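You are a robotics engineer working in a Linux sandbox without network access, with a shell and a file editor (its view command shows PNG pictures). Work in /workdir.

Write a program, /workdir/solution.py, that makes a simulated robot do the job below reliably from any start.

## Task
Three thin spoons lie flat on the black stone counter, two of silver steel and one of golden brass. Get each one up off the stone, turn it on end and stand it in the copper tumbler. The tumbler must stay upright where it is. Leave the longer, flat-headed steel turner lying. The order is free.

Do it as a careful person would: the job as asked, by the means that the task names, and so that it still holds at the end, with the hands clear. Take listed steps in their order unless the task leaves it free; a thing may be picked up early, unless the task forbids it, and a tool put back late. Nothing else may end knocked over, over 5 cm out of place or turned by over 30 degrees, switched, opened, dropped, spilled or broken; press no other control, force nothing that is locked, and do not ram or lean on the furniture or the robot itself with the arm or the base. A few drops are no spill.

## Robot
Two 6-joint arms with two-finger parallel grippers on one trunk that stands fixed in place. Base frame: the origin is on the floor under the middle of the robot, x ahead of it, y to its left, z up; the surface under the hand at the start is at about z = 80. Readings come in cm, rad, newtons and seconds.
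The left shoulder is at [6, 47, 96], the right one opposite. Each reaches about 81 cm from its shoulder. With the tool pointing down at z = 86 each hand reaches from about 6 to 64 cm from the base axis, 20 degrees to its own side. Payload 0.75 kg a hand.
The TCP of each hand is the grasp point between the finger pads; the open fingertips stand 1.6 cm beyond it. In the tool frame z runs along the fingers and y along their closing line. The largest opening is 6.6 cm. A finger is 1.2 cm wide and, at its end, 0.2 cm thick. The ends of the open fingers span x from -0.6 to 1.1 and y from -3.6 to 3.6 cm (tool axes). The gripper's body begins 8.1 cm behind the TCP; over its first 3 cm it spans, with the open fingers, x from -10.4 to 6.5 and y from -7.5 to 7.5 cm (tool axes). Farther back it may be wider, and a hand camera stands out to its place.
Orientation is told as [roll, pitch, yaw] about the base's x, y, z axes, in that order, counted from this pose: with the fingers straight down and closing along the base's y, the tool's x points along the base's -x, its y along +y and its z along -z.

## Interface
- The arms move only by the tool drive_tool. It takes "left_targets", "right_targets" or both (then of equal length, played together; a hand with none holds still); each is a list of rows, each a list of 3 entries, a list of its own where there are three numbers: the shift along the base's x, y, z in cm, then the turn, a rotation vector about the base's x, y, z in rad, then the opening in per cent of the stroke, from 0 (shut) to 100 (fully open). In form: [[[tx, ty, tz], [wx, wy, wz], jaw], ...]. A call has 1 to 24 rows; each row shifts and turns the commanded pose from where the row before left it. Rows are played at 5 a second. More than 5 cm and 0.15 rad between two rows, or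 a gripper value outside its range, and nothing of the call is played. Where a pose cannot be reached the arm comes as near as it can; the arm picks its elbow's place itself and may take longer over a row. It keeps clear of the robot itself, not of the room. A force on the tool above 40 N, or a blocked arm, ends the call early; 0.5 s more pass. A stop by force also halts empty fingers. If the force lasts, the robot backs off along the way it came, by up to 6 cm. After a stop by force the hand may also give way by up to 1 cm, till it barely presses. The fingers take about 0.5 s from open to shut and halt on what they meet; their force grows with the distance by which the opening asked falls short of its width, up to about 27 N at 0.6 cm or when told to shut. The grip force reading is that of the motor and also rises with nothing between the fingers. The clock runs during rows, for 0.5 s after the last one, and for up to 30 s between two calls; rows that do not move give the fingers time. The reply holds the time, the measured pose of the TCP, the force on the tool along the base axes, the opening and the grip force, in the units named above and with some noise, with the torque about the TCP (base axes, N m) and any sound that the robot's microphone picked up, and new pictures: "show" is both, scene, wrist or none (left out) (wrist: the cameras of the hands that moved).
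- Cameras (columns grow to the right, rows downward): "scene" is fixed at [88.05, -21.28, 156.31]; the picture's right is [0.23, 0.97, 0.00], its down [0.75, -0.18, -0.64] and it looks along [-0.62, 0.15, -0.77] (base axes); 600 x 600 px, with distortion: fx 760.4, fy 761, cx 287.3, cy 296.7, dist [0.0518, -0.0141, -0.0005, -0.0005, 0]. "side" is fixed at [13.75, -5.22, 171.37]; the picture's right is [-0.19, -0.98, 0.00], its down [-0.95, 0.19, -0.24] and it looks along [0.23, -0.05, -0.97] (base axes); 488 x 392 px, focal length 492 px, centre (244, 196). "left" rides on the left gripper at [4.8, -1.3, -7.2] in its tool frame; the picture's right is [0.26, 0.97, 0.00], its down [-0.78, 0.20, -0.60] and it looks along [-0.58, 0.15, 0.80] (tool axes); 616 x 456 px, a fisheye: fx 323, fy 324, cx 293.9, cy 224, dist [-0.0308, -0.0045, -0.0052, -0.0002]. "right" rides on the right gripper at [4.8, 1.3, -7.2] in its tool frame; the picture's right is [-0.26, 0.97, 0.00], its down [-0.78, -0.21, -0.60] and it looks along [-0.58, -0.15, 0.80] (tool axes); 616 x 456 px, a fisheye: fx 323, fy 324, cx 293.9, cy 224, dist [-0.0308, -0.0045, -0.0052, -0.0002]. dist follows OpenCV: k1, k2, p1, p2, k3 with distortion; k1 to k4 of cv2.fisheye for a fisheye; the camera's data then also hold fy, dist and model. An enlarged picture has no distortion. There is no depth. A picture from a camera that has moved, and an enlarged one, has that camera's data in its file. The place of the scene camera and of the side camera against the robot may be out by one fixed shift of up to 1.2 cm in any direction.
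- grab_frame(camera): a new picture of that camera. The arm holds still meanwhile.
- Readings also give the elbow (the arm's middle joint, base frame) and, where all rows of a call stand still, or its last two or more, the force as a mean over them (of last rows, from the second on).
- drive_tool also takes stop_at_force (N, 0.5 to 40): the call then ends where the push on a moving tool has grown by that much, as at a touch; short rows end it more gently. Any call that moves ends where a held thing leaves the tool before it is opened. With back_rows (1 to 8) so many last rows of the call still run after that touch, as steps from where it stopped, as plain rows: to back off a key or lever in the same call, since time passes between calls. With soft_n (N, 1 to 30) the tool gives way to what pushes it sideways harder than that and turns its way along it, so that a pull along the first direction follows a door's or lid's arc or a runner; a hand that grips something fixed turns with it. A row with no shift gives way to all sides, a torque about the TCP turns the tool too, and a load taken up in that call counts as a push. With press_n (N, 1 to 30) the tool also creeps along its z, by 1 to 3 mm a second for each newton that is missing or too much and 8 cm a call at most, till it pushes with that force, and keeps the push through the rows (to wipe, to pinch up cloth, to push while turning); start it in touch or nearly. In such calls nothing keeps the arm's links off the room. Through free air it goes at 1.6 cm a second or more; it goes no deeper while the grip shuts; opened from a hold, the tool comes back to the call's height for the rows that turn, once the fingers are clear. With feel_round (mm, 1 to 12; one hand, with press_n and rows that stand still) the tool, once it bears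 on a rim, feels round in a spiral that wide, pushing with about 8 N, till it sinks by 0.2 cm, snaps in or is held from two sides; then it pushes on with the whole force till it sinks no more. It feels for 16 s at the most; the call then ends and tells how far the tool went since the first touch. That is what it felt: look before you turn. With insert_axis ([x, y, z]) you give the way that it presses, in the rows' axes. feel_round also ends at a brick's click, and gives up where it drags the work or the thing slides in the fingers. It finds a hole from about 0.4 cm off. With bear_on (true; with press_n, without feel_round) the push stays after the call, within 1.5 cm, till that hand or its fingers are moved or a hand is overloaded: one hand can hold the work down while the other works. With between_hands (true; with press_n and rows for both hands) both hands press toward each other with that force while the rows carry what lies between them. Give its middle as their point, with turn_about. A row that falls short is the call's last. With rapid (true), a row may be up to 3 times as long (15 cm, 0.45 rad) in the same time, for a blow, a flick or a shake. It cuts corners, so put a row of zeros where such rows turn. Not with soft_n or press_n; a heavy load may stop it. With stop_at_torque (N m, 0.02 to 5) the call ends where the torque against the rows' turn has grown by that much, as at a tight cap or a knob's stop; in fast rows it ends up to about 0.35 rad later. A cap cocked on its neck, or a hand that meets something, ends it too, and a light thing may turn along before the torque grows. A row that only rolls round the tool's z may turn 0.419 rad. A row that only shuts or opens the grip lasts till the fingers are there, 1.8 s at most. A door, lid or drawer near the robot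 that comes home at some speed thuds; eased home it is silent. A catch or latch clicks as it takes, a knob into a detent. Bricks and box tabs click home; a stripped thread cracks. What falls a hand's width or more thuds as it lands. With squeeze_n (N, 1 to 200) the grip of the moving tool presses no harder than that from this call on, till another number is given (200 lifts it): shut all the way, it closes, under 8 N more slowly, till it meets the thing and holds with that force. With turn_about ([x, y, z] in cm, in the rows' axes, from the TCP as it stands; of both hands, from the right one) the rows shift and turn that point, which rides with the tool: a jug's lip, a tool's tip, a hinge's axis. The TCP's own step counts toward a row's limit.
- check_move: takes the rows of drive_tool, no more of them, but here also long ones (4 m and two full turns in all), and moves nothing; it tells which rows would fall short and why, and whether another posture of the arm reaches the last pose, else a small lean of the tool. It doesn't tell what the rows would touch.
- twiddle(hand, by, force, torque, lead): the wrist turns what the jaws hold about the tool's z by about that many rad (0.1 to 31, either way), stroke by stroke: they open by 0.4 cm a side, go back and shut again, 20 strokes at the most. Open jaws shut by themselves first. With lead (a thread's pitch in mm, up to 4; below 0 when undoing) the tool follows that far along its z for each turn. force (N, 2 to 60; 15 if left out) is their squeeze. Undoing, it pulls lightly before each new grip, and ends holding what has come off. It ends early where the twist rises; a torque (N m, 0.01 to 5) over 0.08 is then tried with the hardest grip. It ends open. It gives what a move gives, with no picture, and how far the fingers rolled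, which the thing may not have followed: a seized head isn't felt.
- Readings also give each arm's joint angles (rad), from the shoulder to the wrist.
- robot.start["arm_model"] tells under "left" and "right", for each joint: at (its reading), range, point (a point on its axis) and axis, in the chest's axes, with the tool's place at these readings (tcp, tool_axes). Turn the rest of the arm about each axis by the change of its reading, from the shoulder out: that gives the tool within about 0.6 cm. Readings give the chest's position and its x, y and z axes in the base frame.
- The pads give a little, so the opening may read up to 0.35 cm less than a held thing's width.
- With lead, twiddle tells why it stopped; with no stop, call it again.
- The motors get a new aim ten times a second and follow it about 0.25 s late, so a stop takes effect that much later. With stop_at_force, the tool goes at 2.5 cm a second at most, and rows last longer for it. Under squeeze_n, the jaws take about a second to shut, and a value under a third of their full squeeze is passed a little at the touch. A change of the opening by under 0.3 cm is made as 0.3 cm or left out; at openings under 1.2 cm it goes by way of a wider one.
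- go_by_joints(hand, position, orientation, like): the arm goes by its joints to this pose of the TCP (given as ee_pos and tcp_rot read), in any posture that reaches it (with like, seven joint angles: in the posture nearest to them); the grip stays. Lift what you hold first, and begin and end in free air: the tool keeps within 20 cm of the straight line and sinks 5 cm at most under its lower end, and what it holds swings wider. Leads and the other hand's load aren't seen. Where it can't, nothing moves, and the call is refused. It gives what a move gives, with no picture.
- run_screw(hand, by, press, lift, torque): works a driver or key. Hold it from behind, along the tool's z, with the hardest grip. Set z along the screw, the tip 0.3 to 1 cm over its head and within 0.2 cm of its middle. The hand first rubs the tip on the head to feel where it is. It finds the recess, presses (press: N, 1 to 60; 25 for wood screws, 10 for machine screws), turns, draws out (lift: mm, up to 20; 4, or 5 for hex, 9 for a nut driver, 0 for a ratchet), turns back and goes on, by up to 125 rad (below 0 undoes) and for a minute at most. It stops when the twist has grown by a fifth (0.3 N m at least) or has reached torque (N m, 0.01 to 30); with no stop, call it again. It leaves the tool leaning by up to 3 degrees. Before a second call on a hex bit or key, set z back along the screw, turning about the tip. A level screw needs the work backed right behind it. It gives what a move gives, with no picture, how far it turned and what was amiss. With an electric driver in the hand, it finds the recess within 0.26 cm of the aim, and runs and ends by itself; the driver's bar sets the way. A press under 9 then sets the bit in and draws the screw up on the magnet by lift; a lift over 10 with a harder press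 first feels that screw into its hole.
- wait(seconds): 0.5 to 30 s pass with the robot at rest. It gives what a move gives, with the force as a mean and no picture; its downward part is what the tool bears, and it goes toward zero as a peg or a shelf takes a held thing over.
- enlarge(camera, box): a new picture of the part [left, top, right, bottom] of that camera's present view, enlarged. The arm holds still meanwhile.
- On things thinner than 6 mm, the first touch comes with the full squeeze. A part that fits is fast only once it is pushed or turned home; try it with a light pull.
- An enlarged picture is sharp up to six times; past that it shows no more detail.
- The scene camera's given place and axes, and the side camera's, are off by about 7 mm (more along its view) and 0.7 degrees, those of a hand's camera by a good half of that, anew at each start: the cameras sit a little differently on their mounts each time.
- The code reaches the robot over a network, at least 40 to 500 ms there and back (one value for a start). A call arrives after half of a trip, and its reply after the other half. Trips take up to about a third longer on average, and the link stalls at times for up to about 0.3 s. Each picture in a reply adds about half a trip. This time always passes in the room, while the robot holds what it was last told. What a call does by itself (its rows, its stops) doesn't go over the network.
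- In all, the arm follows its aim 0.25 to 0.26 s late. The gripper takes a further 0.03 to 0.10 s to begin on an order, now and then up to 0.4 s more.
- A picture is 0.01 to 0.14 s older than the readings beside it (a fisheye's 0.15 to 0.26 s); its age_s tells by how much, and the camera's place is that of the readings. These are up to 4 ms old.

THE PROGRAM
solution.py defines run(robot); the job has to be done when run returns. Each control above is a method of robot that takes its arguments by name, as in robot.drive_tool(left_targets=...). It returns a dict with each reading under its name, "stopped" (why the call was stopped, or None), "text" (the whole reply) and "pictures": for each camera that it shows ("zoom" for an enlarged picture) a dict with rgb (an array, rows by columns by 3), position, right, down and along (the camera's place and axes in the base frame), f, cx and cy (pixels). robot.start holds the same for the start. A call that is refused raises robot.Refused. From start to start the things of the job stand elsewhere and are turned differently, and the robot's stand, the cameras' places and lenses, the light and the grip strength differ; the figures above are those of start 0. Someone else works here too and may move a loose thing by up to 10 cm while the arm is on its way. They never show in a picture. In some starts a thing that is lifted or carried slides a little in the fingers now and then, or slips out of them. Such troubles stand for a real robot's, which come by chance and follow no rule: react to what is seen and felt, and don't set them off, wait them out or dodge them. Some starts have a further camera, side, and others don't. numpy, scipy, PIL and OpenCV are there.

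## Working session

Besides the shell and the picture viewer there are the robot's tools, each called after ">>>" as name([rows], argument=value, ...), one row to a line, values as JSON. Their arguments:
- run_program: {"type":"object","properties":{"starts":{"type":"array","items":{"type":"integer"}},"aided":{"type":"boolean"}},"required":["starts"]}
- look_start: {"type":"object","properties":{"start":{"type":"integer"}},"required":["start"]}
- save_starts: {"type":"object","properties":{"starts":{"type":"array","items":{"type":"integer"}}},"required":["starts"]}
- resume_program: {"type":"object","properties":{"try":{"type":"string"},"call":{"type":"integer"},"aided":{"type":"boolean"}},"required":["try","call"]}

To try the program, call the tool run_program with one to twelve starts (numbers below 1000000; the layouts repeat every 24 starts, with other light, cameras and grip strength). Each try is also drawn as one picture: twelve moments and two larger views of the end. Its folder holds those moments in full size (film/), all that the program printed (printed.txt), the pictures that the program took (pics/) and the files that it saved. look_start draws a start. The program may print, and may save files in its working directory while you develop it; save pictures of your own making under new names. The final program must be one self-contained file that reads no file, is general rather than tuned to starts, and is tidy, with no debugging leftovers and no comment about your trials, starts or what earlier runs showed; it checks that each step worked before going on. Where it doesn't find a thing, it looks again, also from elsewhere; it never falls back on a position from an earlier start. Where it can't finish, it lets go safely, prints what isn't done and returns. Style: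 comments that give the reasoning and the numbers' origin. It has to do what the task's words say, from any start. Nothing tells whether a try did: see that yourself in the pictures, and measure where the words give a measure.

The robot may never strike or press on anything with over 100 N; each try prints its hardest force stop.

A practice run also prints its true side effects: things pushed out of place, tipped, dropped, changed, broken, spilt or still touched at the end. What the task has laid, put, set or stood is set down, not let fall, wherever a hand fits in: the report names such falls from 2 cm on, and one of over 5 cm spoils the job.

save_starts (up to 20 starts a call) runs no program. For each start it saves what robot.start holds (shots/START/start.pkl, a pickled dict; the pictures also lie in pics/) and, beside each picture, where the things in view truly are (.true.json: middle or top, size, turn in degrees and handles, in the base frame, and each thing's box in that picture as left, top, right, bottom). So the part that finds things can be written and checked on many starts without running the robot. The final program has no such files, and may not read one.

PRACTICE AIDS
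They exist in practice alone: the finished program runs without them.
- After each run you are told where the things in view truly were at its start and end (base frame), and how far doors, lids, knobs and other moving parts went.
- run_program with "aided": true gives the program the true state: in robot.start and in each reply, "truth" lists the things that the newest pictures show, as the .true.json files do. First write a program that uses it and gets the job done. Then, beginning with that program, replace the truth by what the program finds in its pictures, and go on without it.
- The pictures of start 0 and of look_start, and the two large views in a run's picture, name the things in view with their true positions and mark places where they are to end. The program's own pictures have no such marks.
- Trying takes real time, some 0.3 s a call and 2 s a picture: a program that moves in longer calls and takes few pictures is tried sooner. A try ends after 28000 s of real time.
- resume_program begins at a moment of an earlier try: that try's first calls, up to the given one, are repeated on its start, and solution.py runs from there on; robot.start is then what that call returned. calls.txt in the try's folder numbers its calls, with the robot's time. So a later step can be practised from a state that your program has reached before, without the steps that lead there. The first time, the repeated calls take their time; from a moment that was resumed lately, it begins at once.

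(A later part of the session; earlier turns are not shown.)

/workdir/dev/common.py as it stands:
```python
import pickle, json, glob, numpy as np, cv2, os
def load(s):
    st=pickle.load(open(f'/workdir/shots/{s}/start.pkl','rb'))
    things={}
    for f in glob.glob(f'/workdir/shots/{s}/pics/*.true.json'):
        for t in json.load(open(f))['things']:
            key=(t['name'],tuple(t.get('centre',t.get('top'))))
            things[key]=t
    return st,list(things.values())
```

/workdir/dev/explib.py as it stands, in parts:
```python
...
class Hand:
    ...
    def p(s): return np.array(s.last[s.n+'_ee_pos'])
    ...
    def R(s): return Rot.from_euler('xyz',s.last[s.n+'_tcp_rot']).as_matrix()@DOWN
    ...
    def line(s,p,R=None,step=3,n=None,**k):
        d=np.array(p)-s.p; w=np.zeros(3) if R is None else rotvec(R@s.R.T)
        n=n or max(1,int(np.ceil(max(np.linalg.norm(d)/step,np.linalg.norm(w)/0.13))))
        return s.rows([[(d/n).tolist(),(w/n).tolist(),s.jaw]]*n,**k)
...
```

>>> run_program(starts=[0], aided=true)

```text
start 0: the program ran to its end; ended at 25 s after 13 calls; force stops 0; side effects: spoon is still touched; picture: runs/003_start0/film.png
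truly, at the start (base frame, cm): steel spoon middle [36.3, 3.5, 80.2], turned 88.0 degrees; tumbler top [48.9, -13.6, 80.4], turned -74.0 degrees; brass spoon middle [38.5, -31.6, 80.2], turned 40.0 degrees; steel spoon middle [55.4, 7.5, 80.2], turned 175.0 degrees; copper tumbler middle [48.9, -13.7, 84.9], turned -74.0 degrees; steel turner middle [65.0, -28.9, 80.1], turned -90.0 degrees; sink side top drawer middle [46.6, 5.5, 61.4], slid to 0.0 (shut 0.0, open 36.8)
truly, at the end (base frame, cm): steel spoon middle [36.3, 3.5, 80.2], turned 88.0 degrees; brass spoon middle [31.9, -37.5, 94.5], turned -15.0 degrees; steel spoon middle [55.4, 7.5, 80.2], turned 175.0 degrees; copper tumbler middle [48.9, -13.7, 84.9], turned -74.0 degrees; steel turner middle [65.0, -28.9, 80.1], turned -90.0 degrees
truly, parts that move: sink side top drawer slides from 0 (shut) to 368 (open) mm: 0 at the start, 0 to 0 on the way, 0 at the end; stove side top drawer slides from 0 (shut) to 368 (open) mm: 0 at the start, 0 to 0 on the way, 0 at the end
105.7]
left_tcp_rot: [0.0, 0.011, 0.0]
left_force: [-1.7, 0.8, -2.6]
left_mean force: [-2.01, 0.91, -2.92]
left_torque: [-0.1, -0.18, -0.02]
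left_gripper_width: 6.6
left_finger_force: 0.0
left_joint angles: [0.349, -0.506, 0.0, 2.058, 0.005, 1.6, 0.347]
left_elbow: [-2.8, 50.21, 125.11]
right_ee_pos: [32.8, -36.32, 81.89]
right_tcp_rot: [-0.005, -0.707, 0.693]
right_force: [0.6, -1.9, 0.8]
right_mean force: [0.35, -2.39, -0.48]
right_torque: [0.28, -0.13, 0.14]
right_gripper_width: 0.85
right_finger_force: 27.0
right_joint angles: [0.148, 0.058, 0.0, 2.768, 2.295, 0.459, -2.782]
right_elbow: [13.6, -45.89, 125.59]
right joints allow a turn about the tool's z of: [5.76, -0.175]
chest position: [0.01, 0.02, 96.01]
chest axes: [[1.0, 0.0, 0.0001], [0.0, 1.0, 0.0], [-0.0001, 0.0, 1.0]]
lift         t=17.7 p=[ 32.31 -36.46  85.2 ] rot=[0.005, -0.688, 0.691] F=[-0.8, -1.1, -8.7] w=0.85 g=27.1 q=[ 0.14 -0.14  2.76  1.79  0.35 -2.25] stop=None
       {'name': 'brass spoon', 'centre': [37.8, -31.6, 83.5], 'size': [17.0, 3.0, 0.5], 'yaw': 40.0, 'tilt': 1, 'foot_top_z': [83.1, 83.9]}
lift         t=20.1 p=[ 32.76 -36.33 100.97] rot=[0.0, -0.689, 0.689] F=[3.1, 0.1, -9.9] w=0.85 g=27.3 q=[ 0.15 -0.59  2.43  0.49  0.76 -0.81] stop=None
       {'name': 'brass spoon', 'centre': [38.4, -31.7, 99.3], 'size': [17.0, 3.0, 0.5], 'yaw': 39.0, 'tilt': 1, 'foot_top_z': [98.8, 99.7]}
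dict_keys(['stopped', 'text', '3.01 times; it has an f, cx and cy of its own', 'truth', 'pictures']) 3.01 times; it has an f, cx and cy of its own {'position': array([ 88.05, -21.28, 156.31]), 'right': array([0.23, 0.97, 0.  ]), 'down': array([ 0.75, -0.18, -0.64]), 'along': array([-0.62,  0.15, -0.77]), 'f': 2286.1, 'cx': 859.5, 'cy': 289.9, 'age_s': 0.048} (600, 600, 3)
dict_keys(['stopped', 'text', 'taken', 'truth', 'pictures']) taken
turned       t=24.1 p=[ 32.87 -36.45 101.88] rot=[0.011, 0.848, 0.714] F=[-15.6, -8.3, -4.5] w=0.85 g=27.0 q=[ 0.48  0.29  1.54 -0.19  2.13 -0.26] stop=None
       {'name': 'brass spoon', 'centre': [31.9, -37.5, 94.5], 'size': [17.0, 3.0, 0.5], 'yaw': -9.0, 'tilt': 89, 'foot_top_z': [86.0, 103.0]}
dict_keys(['stopped', 'text', '2.80 times; it has an f, cx and cy of its own', 'truth', 'pictures']) 2.80 times; it has an f, cx and cy of its own {'position': array([ 33.8 , -34.02, 110.31]), 'right': array([-0.5 ,  0.85, -0.19]), 'down': array([ 0.86,  0.47, -0.19]), 'along': array([-0.08, -0.26, -0.96]), 'f': 904.1, 'cx': 287.4, 'cy': 386.2, 'age_s': 0.19} (616, 616, 3)
```

```bash
cd /workdir; ls -R runs/003_start0; cat runs/003_start0/calls.txt | cut -c1-200; grep -v "^left_\|^chest" runs/003_start0/printed.txt | cut -c1-260 | head -60
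```

```text
runs/003_start0:
calls.txt
film
film.png
log.pkl
pics
printed.txt
solution.py

runs/003_start0/film:
00_0s.png
01_6s.png
02_6s.png
03_9s.png
04_12s.png
05_15s.png
06_15s.png
07_18s.png
08_20s.png
09_24s.png
10_24s.png
11_25s.png

runs/003_start0/pics:
000_left.json
000_left.png
000_right.json
000_right.png
000_scene.json
000_scene.png
000_side.json
000_side.png
002_right.json
002_right.png
002_scene.json
002_scene.png
004_right.json
004_right.png
004_scene.json
004_scene.png
005_right.json
005_right.png
005_scene.json
005_scene.png
007_right.json
007_right.png
007_scene.json
007_scene.png
008_right.json
008_right.png
008_scene.json
008_scene.png
009_right.json
009_right.png
009_scene.json
009_scene.png
010_zoom.json
010_zoom.png
011_side.json
011_side.png
012_right.json
012_right.png
012_scene.json
012_scene.png
013_zoom.json
013_zoom.png
1 3.0 s drive_tool
2 6.4 s drive_tool
3 7.5 s drive_tool
4 8.8 s drive_tool
5 12.0 s drive_tool
6 13.4 s wait
7 15.2 s drive_tool
8 17.7 s drive_tool
9 20.1 s drive_tool
10 20.5 s enlarge
11 20.8 s grab_frame
12 24.1 s drive_tool
13 24.5 s enlarge
[{'name': 'steel spoon', 'centre': [36.3, 3.5, 80.2], 'size': [15.0, 3.0, 0.5], 'yaw': 88.0, 'tilt': 0, 'foot_top_z': [80.0, 80.5]}, {'name': 'tumbler', 'top': [48.9, -13.6, 80.4], 'size': [3.6, 3.6], 'yaw': -74.0}, {'name': 'brass spoon', 'centre': [38.5, -31
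park         t=3.0 p=[ 25.34  39.73 105.81] rot=[-0.002, 0.007, -0.004] F=[9.4, -4.9, 5.2] w=6.6 g=0.0 q=[ 0.36 -0.5   2.05  0.    1.6   0.35] stop=None
goal [ 32.73 -36.44  81.23] [ 0.13 -0.38  2.66  0.98  0.42 -1.39]
above        t=6.4 p=[ 32.69 -36.36  91.5 ] rot=[0.023, -0.694, 0.695] F=[12.6, 2.0, -1.2] w=3.3 g=0.0 q=[ 0.12 -0.39  2.65  0.96  0.46 -1.38] stop=None
time: 6.4
right_ee_pos: [32.69, -36.36, 91.5]
right_tcp_rot: [0.023, -0.694, 0.695]
right_force: [12.6, 2.0, -1.2]
right_torque: [0.06, 0.13, 0.26]
right_gripper_width: 3.3
right_finger_force: 0.0
right_joint angles: [0.12, -0.386, 0.0, 2.649, 0.963, 0.463, -1.377]
right_elbow: [0.3, -47.7, 126.01]
right joints allow a turn about the tool's z of: [4.363, -1.571]
dict_keys(['stopped', 'text', 'time', 'left_ee_pos', 'left_tcp_rot', 'left_force', 'left_torque', 'left_gripper_width', 'left_finger_force', 'left_joint angles', 'left_elbow', 'right_ee_pos', 'right_tcp_rot', 'right_force', 'right_torque', 'right_gripper_width
above2       t=7.5 p=[ 32.77 -36.6   91.28] rot=[0.0, -0.702, 0.689] F=[11.5, -0.2, 1.4] w=3.3 g=0.1 q=[ 0.13 -0.39  2.67  0.99  0.42 -1.39] stop=None
4cm          t=8.8 p=[ 32.77 -36.54  85.82] rot=[-0.035, -0.718, 0.726] F=[2.9, 0.5, 4.6] w=3.3 g=0.0 q=[ 0.14 -0.16  2.76  1.85  0.36 -2.33] stop=None
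STOP stopped in row 12 (right hand): the force on the tool changed by as much as was asked; the commanded pose now lies on the row's line, as far along as the tool got
touch        t=12.0 p=[ 32.85 -36.39  81.92] rot=[0.0, -0.71, 0.688] F=[-1.1, -1.5, -4.0] w=3.26 g=0.0 q=[ 0.14  0.06  2.77  2.29  0.47 -2.78] stop=stopped in row 12 (right hand): the force on the tool changed by as much as was asked; the commanded pose now li
time: 12.0
right_ee_pos: [32.85, -36.39, 81.92]
right_tcp_rot: [0.0, -0.71, 0.688]
right_force: [-1.1, -1.5, -4.0]
right_torque: [0.38, -0.18, 0.03]
right_gripper_width: 3.26
right_finger_force: 0.0
right_joint angles: [0.14, 0.058, 0.0, 2.77, 2.288, 0.466, -2.779]
right_elbow: [13.6, -45.89, 125.59]
right joints allow a turn about the tool's z of: [5.76, -0.175]
stopped in row 12 (right hand): the force on the tool changed by as much as was asked; the commanded pose now lies on the row's line, as far along as the tool got
wait         t=13.4 p=[ 32.86 -36.39  81.93] rot=[-0.002, -0.71, 0.689] F=[-0.4, -1.0, -2.8] w=3.29 g=0.0 q=[ 0.14  0.06  2.77  2.29  0.46 -2.78] stop=None
shut         t=15.2 p=[ 32.8  -36.32  81.89] rot=[-0.005, -0.707, 0.693] F=[0.6, -1.9, 0.8] w=0.85 g=27.0 q=[ 0.15  0.06  2.77  2.29  0.46 -2.78] stop=None
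time: 15.2
right_ee_pos: [32.8, -36.32, 81.89]
right_tcp_rot: [-0.005, -0.707, 0.693]
right_force: [0.6, -1.9, 0.8]
right_mean force: [0.35, -2.39, -0.48]
right_torque: [0.28, -0.13, 0.14]
right_gripper_width: 0.85
right_finger_force: 27.0
right_joint angles: [0.148, 0.058, 0.0, 2.768, 2.295, 0.459, -2.782]
right_elbow: [13.6, -45.89, 125.59]
right joints allow a turn about the tool's z of: [5.76, -0.175]
lift         t=17.7 p=[ 32.31 -36.46  85.2 ] rot=[0.005, -0.688, 0.691] F=[-0.8, -1.1, -8.7] w=0.85 g=27.1 q=[ 0.14 -0.14  2.76  1.79  0.35 -2.25] stop=None
       {'name': 'brass spoon', 'centre': [37.8, -31.6, 83.5], 'size': [17.0, 3.0, 0.5], 'yaw': 40.0, 'tilt': 1, 'foot_top_z': [83.1, 83.9]}
lift         t=20.1 p=[ 32.76 -36.33 100.97] rot=[0.0, -0.689, 0.689] F=[3.1, 0.1, -9.9] w=0.85 g=27.3 q=[ 0.15 -0.59  2.43  0.49  0.76 -0.81] stop=None
       {'name': 'brass spoon', 'centre': [38.4, -31.7, 99.3], 'size': [17.0, 3.0, 0.5], 'yaw': 39.0, 'tilt': 1, 'foot_top_z': [98.8, 99.7]}
dict_keys(['stopped', 'text', '3.01 times; it has an f, cx and cy of its own', 'truth', 'pictures']) 3.01 times; it has an f, cx and cy of its own {'position': array([ 88.05, -21.28, 156.31]), 'right': array([0.23, 0.97, 0.  ]), 'down': array([ 0.75, -0.18, -0
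dict_keys(['stopped', 'text', 'taken', 'truth', 'pictures']) taken
turned       t=24.1 p=[ 32.87 -36.45 101.88] rot=[0.011, 0.848, 0.714] F=[-15.6, -8.3, -4.5] w=0.85 g=27.0 q=[ 0.48  0.29  1.54 -0.19  2.13 -0.26] stop=None
       {'name': 'brass spoon', 'centre': [31.9, -37.5, 94.5], 'size': [17.0, 3.0, 0.5], 'yaw': -9.0, 'tilt': 89, 'foot_top_z': [86.0, 103.0]}
dict_keys(['stopped', 'text', '2.80 times; it has an f, cx and cy of its own', 'truth', 'pictures']) 2.80 times; it has an f, cx and cy of its own {'position': array([ 33.8 , -34.02, 110.31]), 'right': array([-0.5 ,  0.85, -0.19]), 'down': array([ 0.86,  0.47,
```

View /workdir/runs/003_start0/film.png

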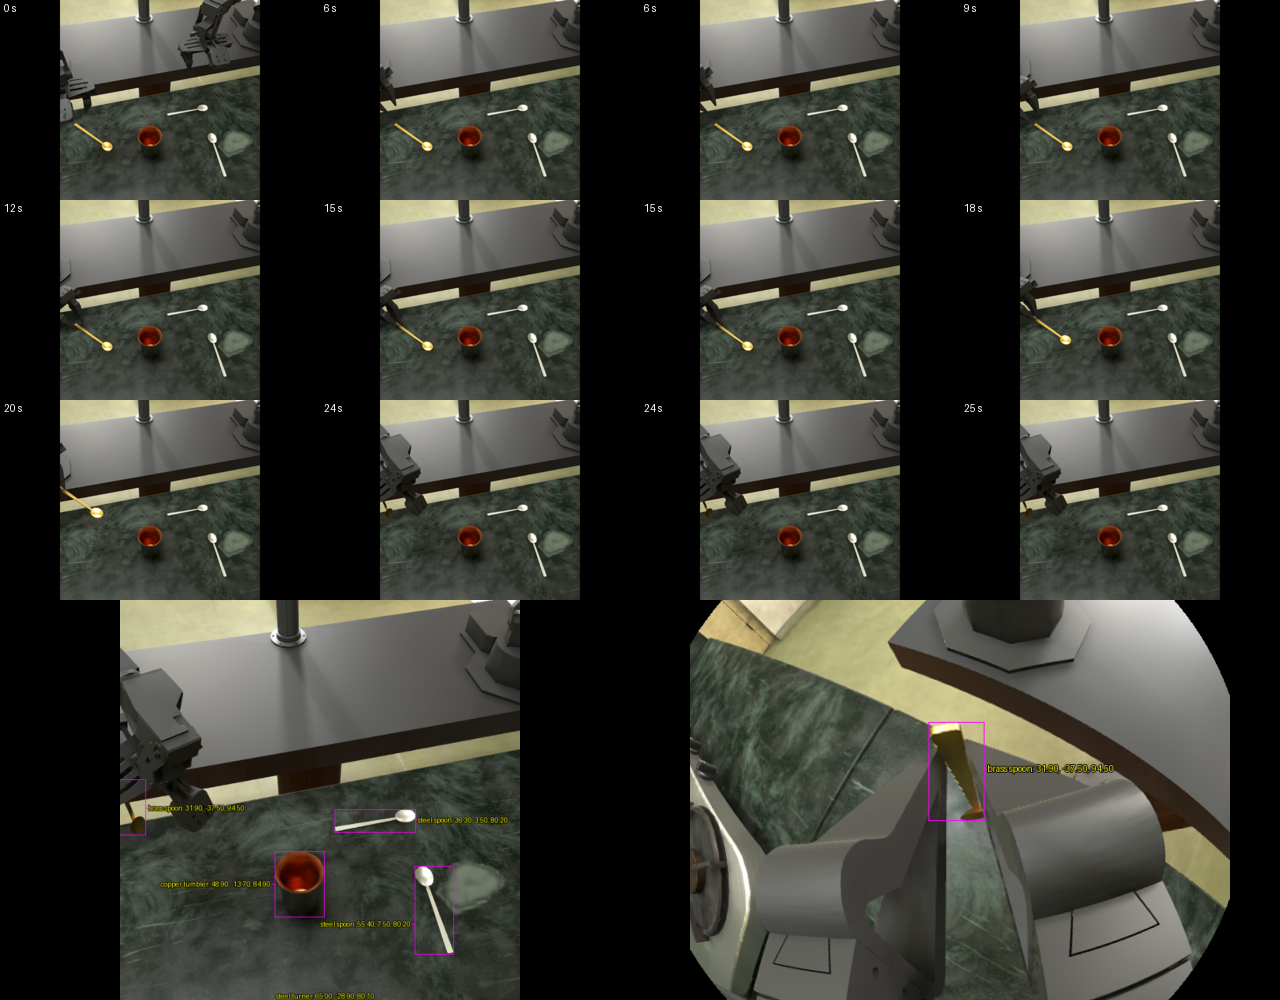

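```bash
cd /workdir; cat > dev/mont.py <<'E'
import sys,cv2,numpy as np
def mont(files,out,cols=3,w=616,h=456,labels=None):
    ims=[]
    for i,f in enumerate(files):
        im=cv2.imread(f) if isinstance(f,str) else f
        s=min(w/im.shape[1],h/im.shape[0]); im=cv2.resize(im,None,fx=s,fy=s,interpolation=cv2.INTER_AREA if s<1 else cv2.INTER_CUBIC)
        c=np.zeros((h,w,3),np.uint8); c[:im.shape[0],:im.shape[1]]=im[:h,:w]
        lab=labels[i] if labels else (f.split('/')[-1] if isinstance(f,str) else str(i))
        cv2.putText(c,lab,(4,16),0,0.5,(0,255,255),1); ims.append(c)
    while len(ims)%cols: ims.append(np.zeros_like(ims[0]))
    cv2.imwrite(out,np.vstack([np.hstack(ims[i:i+cols]) for i in range(0,len(ims),cols)]))
if __name__=='__main__':
    mont(sys.argv[2:],'/workdir/dev/m.png',int(sys.argv[1]))
E
cd runs/003_start0/pics; python3 /workdir/dev/mont.py 3 002_right.png 004_right.png 005_right.png 007_right.png 009_right.png 012_right.png 010_zoom.png 011_side.png 013_zoom.png; cat 010_zoom.json 013_zoom.json
```

```text
{"position": [88.05, -21.28, 156.31], "right": [0.2343, 0.9722, 0.0], "down": [0.7452, -0.1796, -0.6422], "along": [-0.6243, 0.1505, -0.7665], "f": 2286.1, "cx": 859.5, "cy": 289.9, "age_s": 0.048}{"position": [33.8, -34.02, 110.31], "right": [-0.499, 0.8464, -0.1865], "down": [0.8633, 0.4667, -0.192], "along": [-0.0755, -0.2568, -0.9635], "f": 904.1, "cx": 287.4, "cy": 386.2, "age_s": 0.19}
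```

View /workdir/dev/m.png

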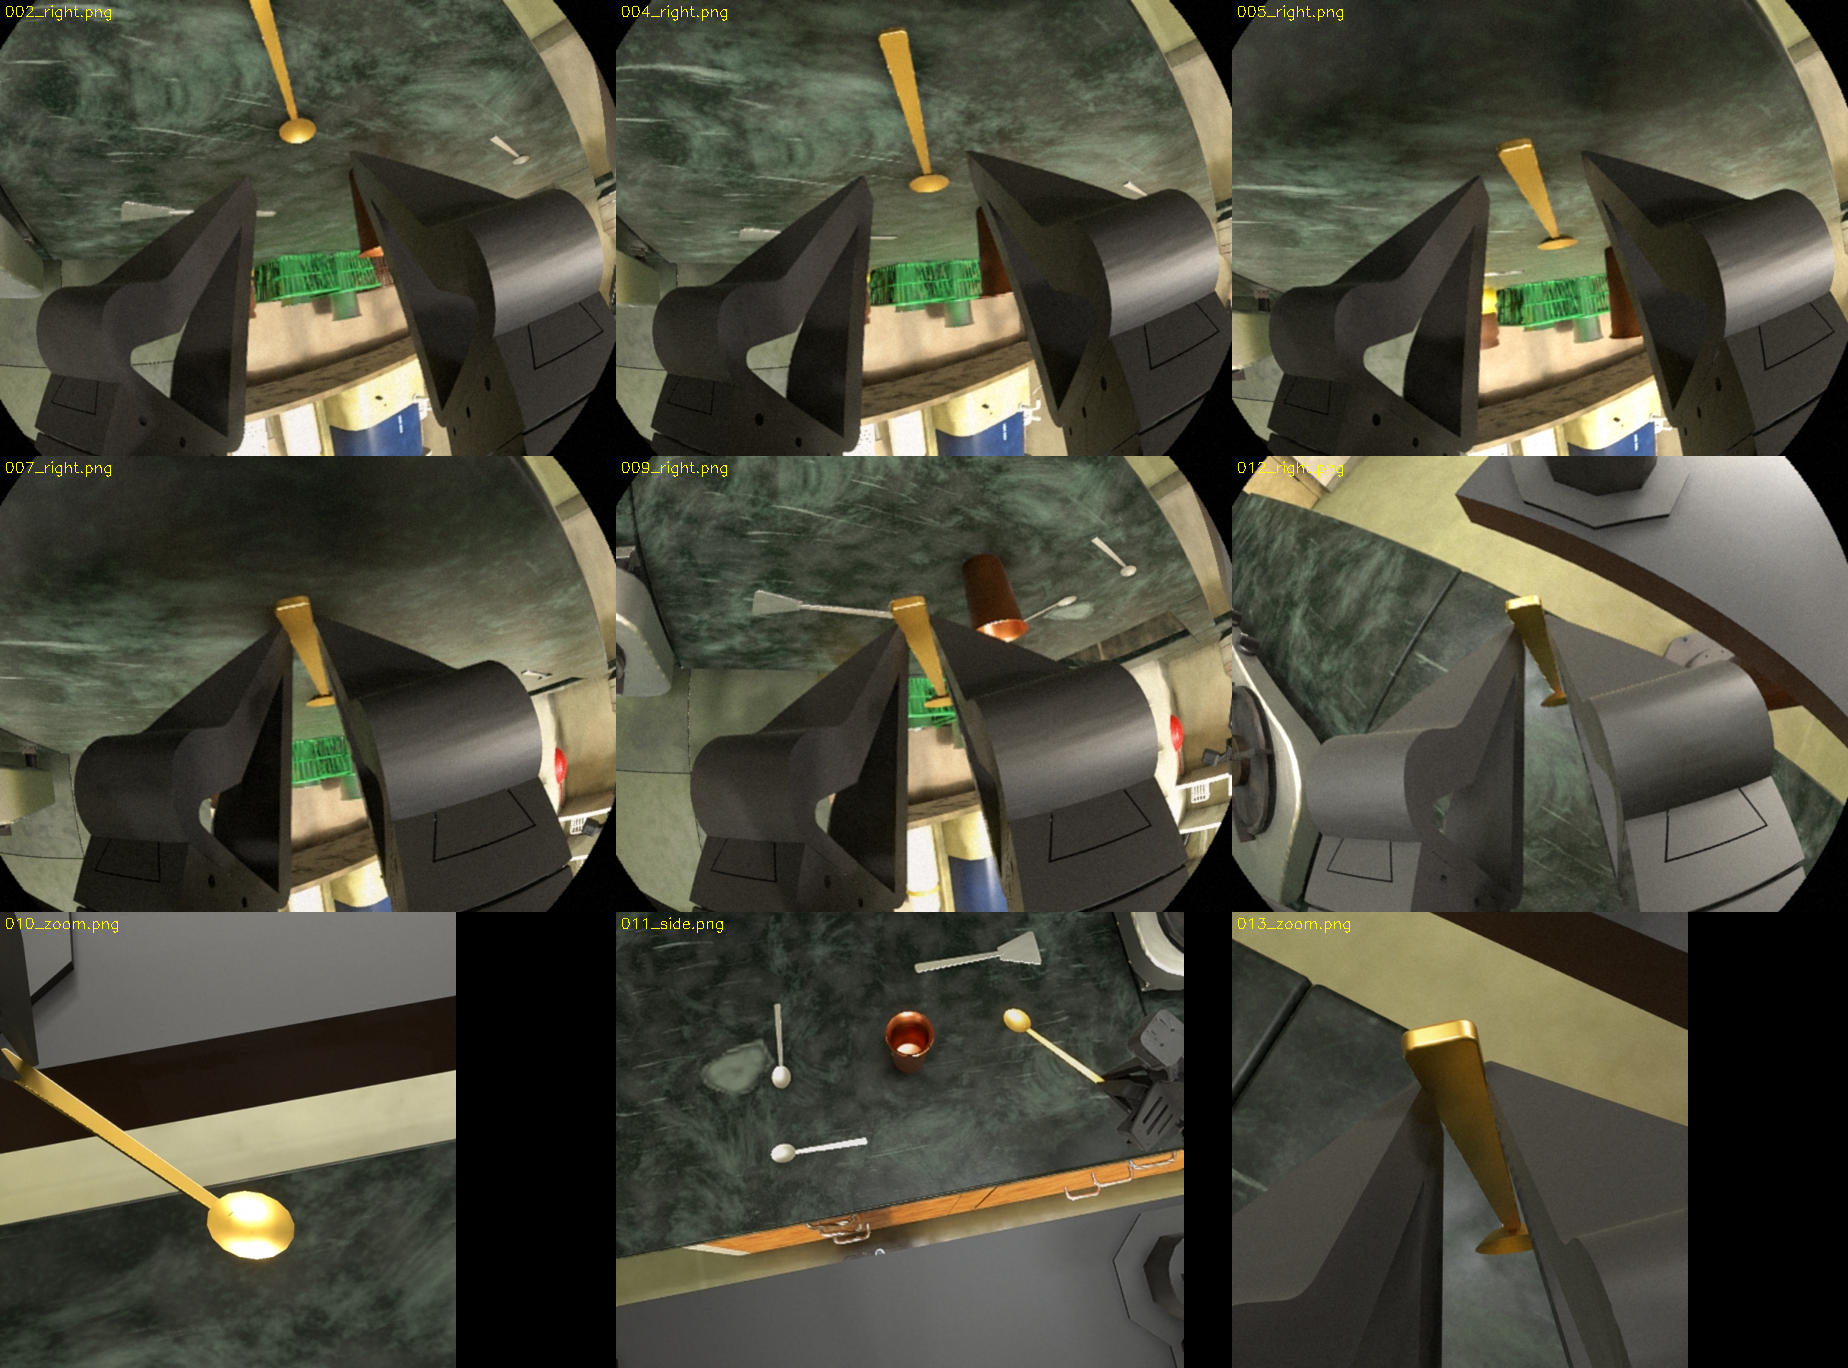

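```bash
cd /workdir; cat > dev/cam.py <<'E'
import numpy as np, cv2
from scipy.spatial.transform import Rotation as Rot
class Cam:
    def __init__(s,pic):
        s.rgb=pic['rgb']; s.p=np.array(pic['position'],float)
        U,_,V=np.linalg.svd(np.array([pic['right'],pic['down'],pic['along']],float)); s.R=U@V
        s.f=np.array([pic['f'],pic.get('fy') or pic['f']]); s.c=np.array([pic['cx'],pic['cy']])
        s.dist=pic.get('dist'); s.model=pic.get('model')
    def proj(s,P):
        X=(np.asarray(P,float)-s.p)@s.R.T
        if s.model=='fisheye':
            r=np.hypot(X[...,0],X[...,1])+1e-9; t=np.arctan2(r,X[...,2]); k=s.dist; t2=np.minimum(t,1.3)**2
            xy=X[...,:2]*(t*(1+t2*(k[0]+t2*(k[1]+t2*(k[2]+t2*k[3]))))/r)[...,None]
        else:
            xy=X[...,:2]/np.maximum(X[...,2:],1e-3)
            if s.dist is not None:
                k1,k2,p1,p2,k3=s.dist; x,y=xy[...,0],xy[...,1]; r2=np.minimum(x*x+y*y,1.0)
                g=1+r2*(k1+r2*(k2+r2*k3))
                xy=np.stack([x*g+2*p1*x*y+p2*(r2+2*x*x),y*g+p1*(r2+2*y*y)+2*p2*x*y],-1)
        return xy*s.f+s.c
    def ray(s,uv):
        uv=np.asarray(uv,float); K=np.array([[s.f[0],0,s.c[0]],[0,s.f[1],s.c[1]],[0,0,1]]); a=uv.reshape(-1,1,2)
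        if s.model=='fisheye': xy=cv2.fisheye.undistortPoints(a,K,np.array(s.dist,float))
        else: xy=cv2.undistortPoints(a,K,None if s.dist is None else np.array(s.dist,float))
        d=np.c_[xy.reshape(-1,2),np.ones(len(a))]@s.R
        return (d/np.linalg.norm(d,axis=1,keepdims=True)).reshape(uv.shape[:-1]+(3,))
    def hit(s,uv,z):
        d=s.ray(uv); return s.p+d*((z-s.p[2])/d[...,2])[...,None]
    def ortho(s,x0,x1,y0,y1,res,z=80,img=None):
        X,Y=np.meshgrid(np.arange(x0,x1,res),np.arange(y0,y1,res),indexing='ij')
        uv=s.proj(np.stack([X,Y,np.full_like(X,z)],-1)).astype(np.float32)
        return cv2.remap(s.rgb if img is None else img,uv[...,0],uv[...,1],cv2.INTER_LINEAR)
def spoon_outline(c,yaw,L,z=80.3):
    a=np.linspace(-2.9,2.9,30)
    pts=[(-L/2,-.55),(L/2-4.2,-.3)]+[(L/2-2.1+2.1*np.cos(t),1.5*np.sin(t)) for t in a]+[(L/2-4.2,.3),(-L/2,.55)]
    pts=np.array(pts); d=np.array([np.cos(yaw),np.sin(yaw)]); n=np.array([-d[1],d[0]])
    xy=np.array(c[:2])+pts[:,:1]*d+pts[:,1:]*n
    return np.c_[xy,np.full(len(xy),z)]
def draw_truth(cam,things,scale=1):
    im=cv2.resize(cam.rgb[:,:,::-1],None,fx=scale,fy=scale,interpolation=cv2.INTER_CUBIC)
    def pl(P,col):
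        P=np.vstack([np.linspace(a,b,4) for a,b in zip(P,np.roll(P,-1,0))])
        cv2.polylines(im,[np.clip(((cam.proj(P)+.5)*scale-.5)*16,-1e5,1e5).astype(np.int32)],True,col,1,cv2.LINE_AA,4)
    for t in things:
        if 'spoon' in t['name'] and t['tilt']<10: pl(spoon_outline(t['centre'],np.radians(t['yaw']),t['size'][0],t['centre'][2]+.1),(255,0,255))
        if t['name']=='copper tumbler':
            a=np.linspace(0,2*np.pi,40)
            for r,z in ((3.3,89.8),(2.5,80)): pl(np.c_[t['centre'][0]+r*np.cos(a),t['centre'][1]+r*np.sin(a),np.full(40,z)],(255,255,0))
    return im
E
python3 - <<'E'
import sys; sys.path.insert(0,'dev')
from common import *; from cam import *; from mont import mont
log=pickle.load(open('runs/003_start0/log.pkl','rb'))
th=log[0][2]['truth']
ims=[draw_truth(Cam(log[i][2]['pictures']['right']),th) for i in (0,2,4,5)]
for s in (1,2,3,5):
    st,t=load(s)
    for h in ('left','right'): ims.append(draw_truth(Cam(st['pictures'][h]),t))
mont(ims,'dev/m.png',3)
E
```

```text
(no output)
```

View /workdir/dev/m.png

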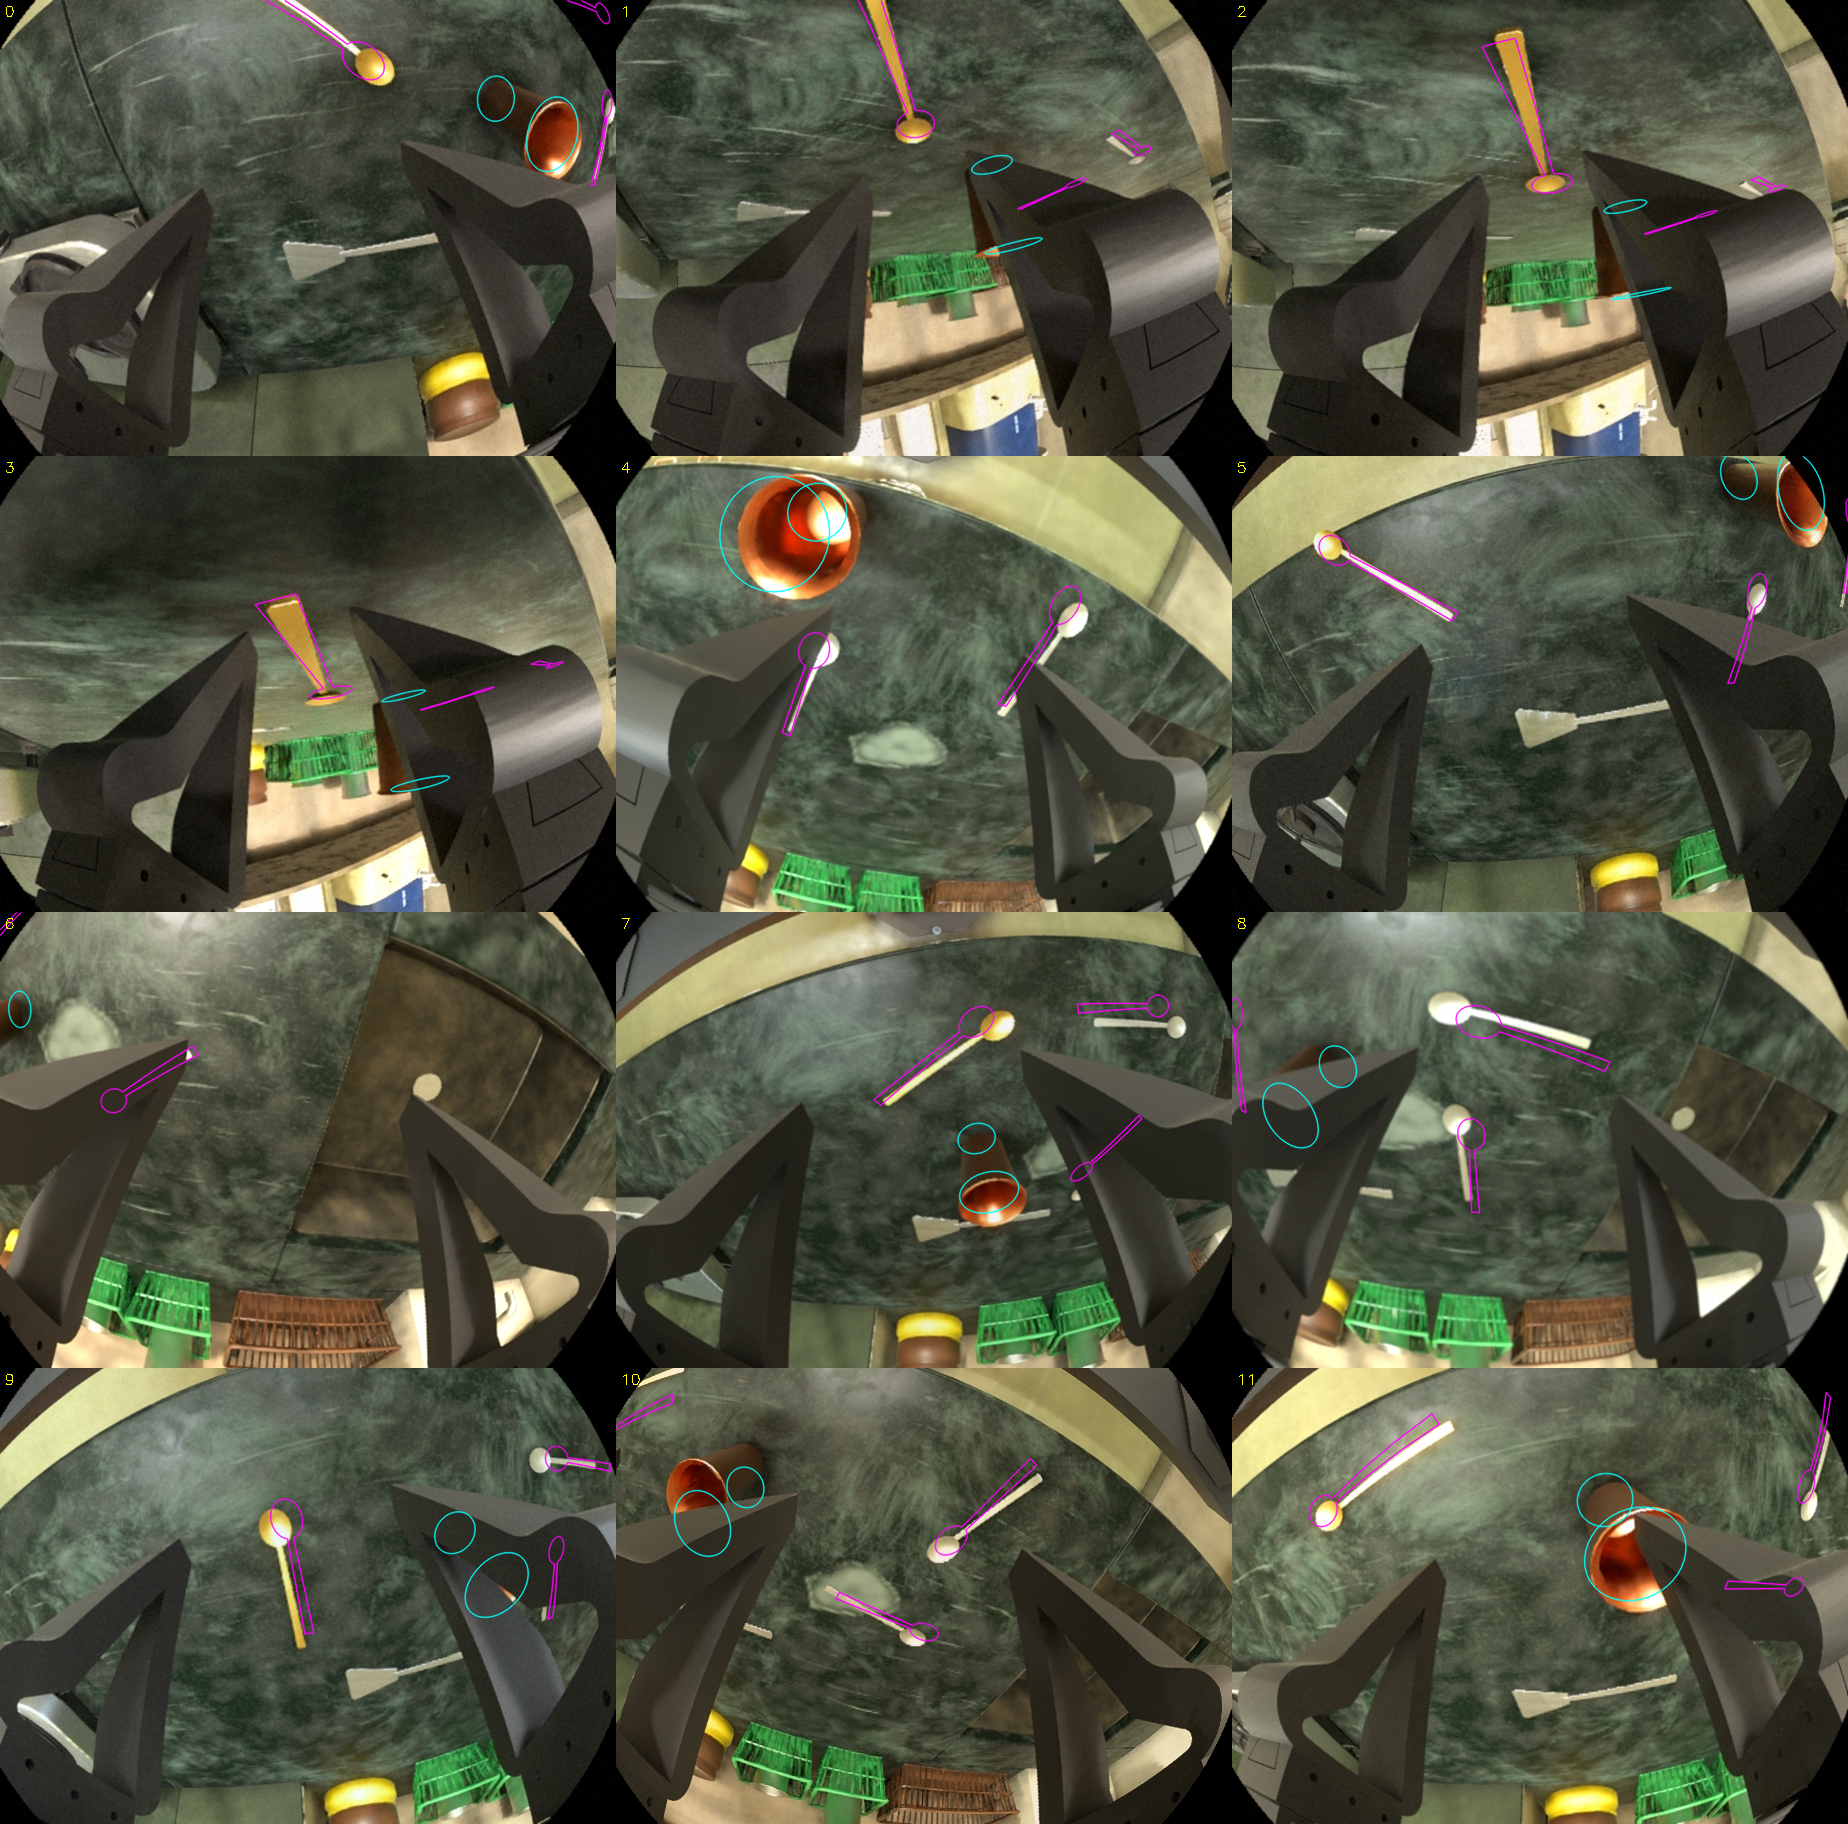

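```bash
cd /workdir; python3 - <<'E'
import sys; sys.path.insert(0,'dev')
from common import *; from cam import *; from mont import mont
acc=[];off={}
for s in range(40):
    st,th=load(s)
    d=[t for t in th if 'sink side top' in t['name']]
    d2=[t for t in th if 'stove side top' in t['name']]
    if d: off[s%24]=np.array(d[0]['centre'][:2])-[46.6,5.5]
    print(s,[ (t['name'],t['centre']) for t in d+d2], set(t['name'] for t in th)-{'steel spoon','brass spoon','tumbler','copper tumbler','steel turner','sink side top drawer','stove side top drawer'})
for s in range(40):
    if s%24 not in off: continue
    st,th=load(s); o=off[s%24]
    for c in ('side','scene'):
        im=Cam(st['pictures'][c]).ortho(-10+o[0],110+o[0],-100+o[1],90+o[1],0.2)[:600,:950].astype(np.float32)
        im[im.sum(2)==0]=np.nan
        if c=='side': acc.append(im.astype(np.float16))
m=np.nanmedian(np.array(acc),0); m=np.nan_to_num(m).astype(np.uint8)[:,:,::-1].copy()
m=cv2.resize(m,None,fx=2,fy=2)
for s in range(24):
    if s not in off: continue
    st,th=load(s)
    for t in th:
        if 'spoon' in t['name']:
            P=spoon_outline(np.array(t['centre'][:2])-off[s],np.radians(t['yaw']),t['size'][0])
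            cv2.polylines(m,[np.c_[(P[:,1]+100)*10,(P[:,0]+10)*10].astype(np.int32)],True,(0,255,255) if 'brass' in t['name'] else (255,255,255),1)
        if t['name']=='copper tumbler':
            P=np.array(t['centre'][:2])-off[s]; cv2.circle(m,(int((P[1]+100)*10),int((P[0]+10)*10)),33,(0,0,255),1)
for x in range(-10,110,10): cv2.putText(m,str(x),(0,(x+10)*10),0,.5,(255,0,255)); cv2.line(m,(0,(x+10)*10),(1900,(x+10)*10),(90,0,90))
for y in range(-100,90,10): cv2.putText(m,str(y),((y+100)*10,15),0,.5,(255,0,255)); cv2.line(m,((y+100)*10,0),((y+100)*10,1200),(90,0,90))
cv2.imwrite('dev/m.png',m); print({k:v.round(1).tolist() for k,v in off.items()})
E
```

```text
0 [('sink side top drawer', [46.6, 5.5, 61.4])] set()
1 [('sink side top drawer', [51.6, 5.5, 61.4])] set()
2 [] set()
3 [] set()
4 [] set()
5 [] set()
6 [] set()
7 [('sink side top drawer', [46.6, 5.5, 61.4])] set()
8 [('sink side top drawer', [46.6, 10.5, 61.4])] set()
9 [] set()
10 [] set()
11 [('sink side top drawer', [46.6, 5.5, 61.4])] set()
12 [('sink side top drawer', [51.6, 0.5, 61.4])] set()
13 [] set()
14 [] set()
15 [] set()
16 [] set()
17 [] set()
18 [] set()
19 [('sink side top drawer', [46.6, 10.5, 61.4])] set()
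20 [] set()
21 [] set()
22 [] set()
23 [] set()
24 [] set()
25 [] set()
26 [('sink side top drawer', [46.6, 0.5, 61.4])] set()
27 [] set()
28 [] set()
29 [] set()
30 [] set()
31 [('sink side top drawer', [46.6, 5.5, 61.4])] set()
32 [('sink side top drawer', [46.6, 10.5, 61.4])] set()
33 [] set()
34 [] set()
35 [('sink side top drawer', [46.6, 5.5, 61.4])] set()
36 [] set()
37 [] set()
38 [] set()
39 [] set()
{0: [0.0, 0.0], 1: [5.0, 0.0], 7: [0.0, 0.0], 8: [0.0, 5.0], 11: [0.0, 0.0], 12: [5.0, -5.0], 19: [0.0, 5.0], 2: [0.0, -5.0]}<stdin>:17: RuntimeWarning: All-NaN slice encountered
```

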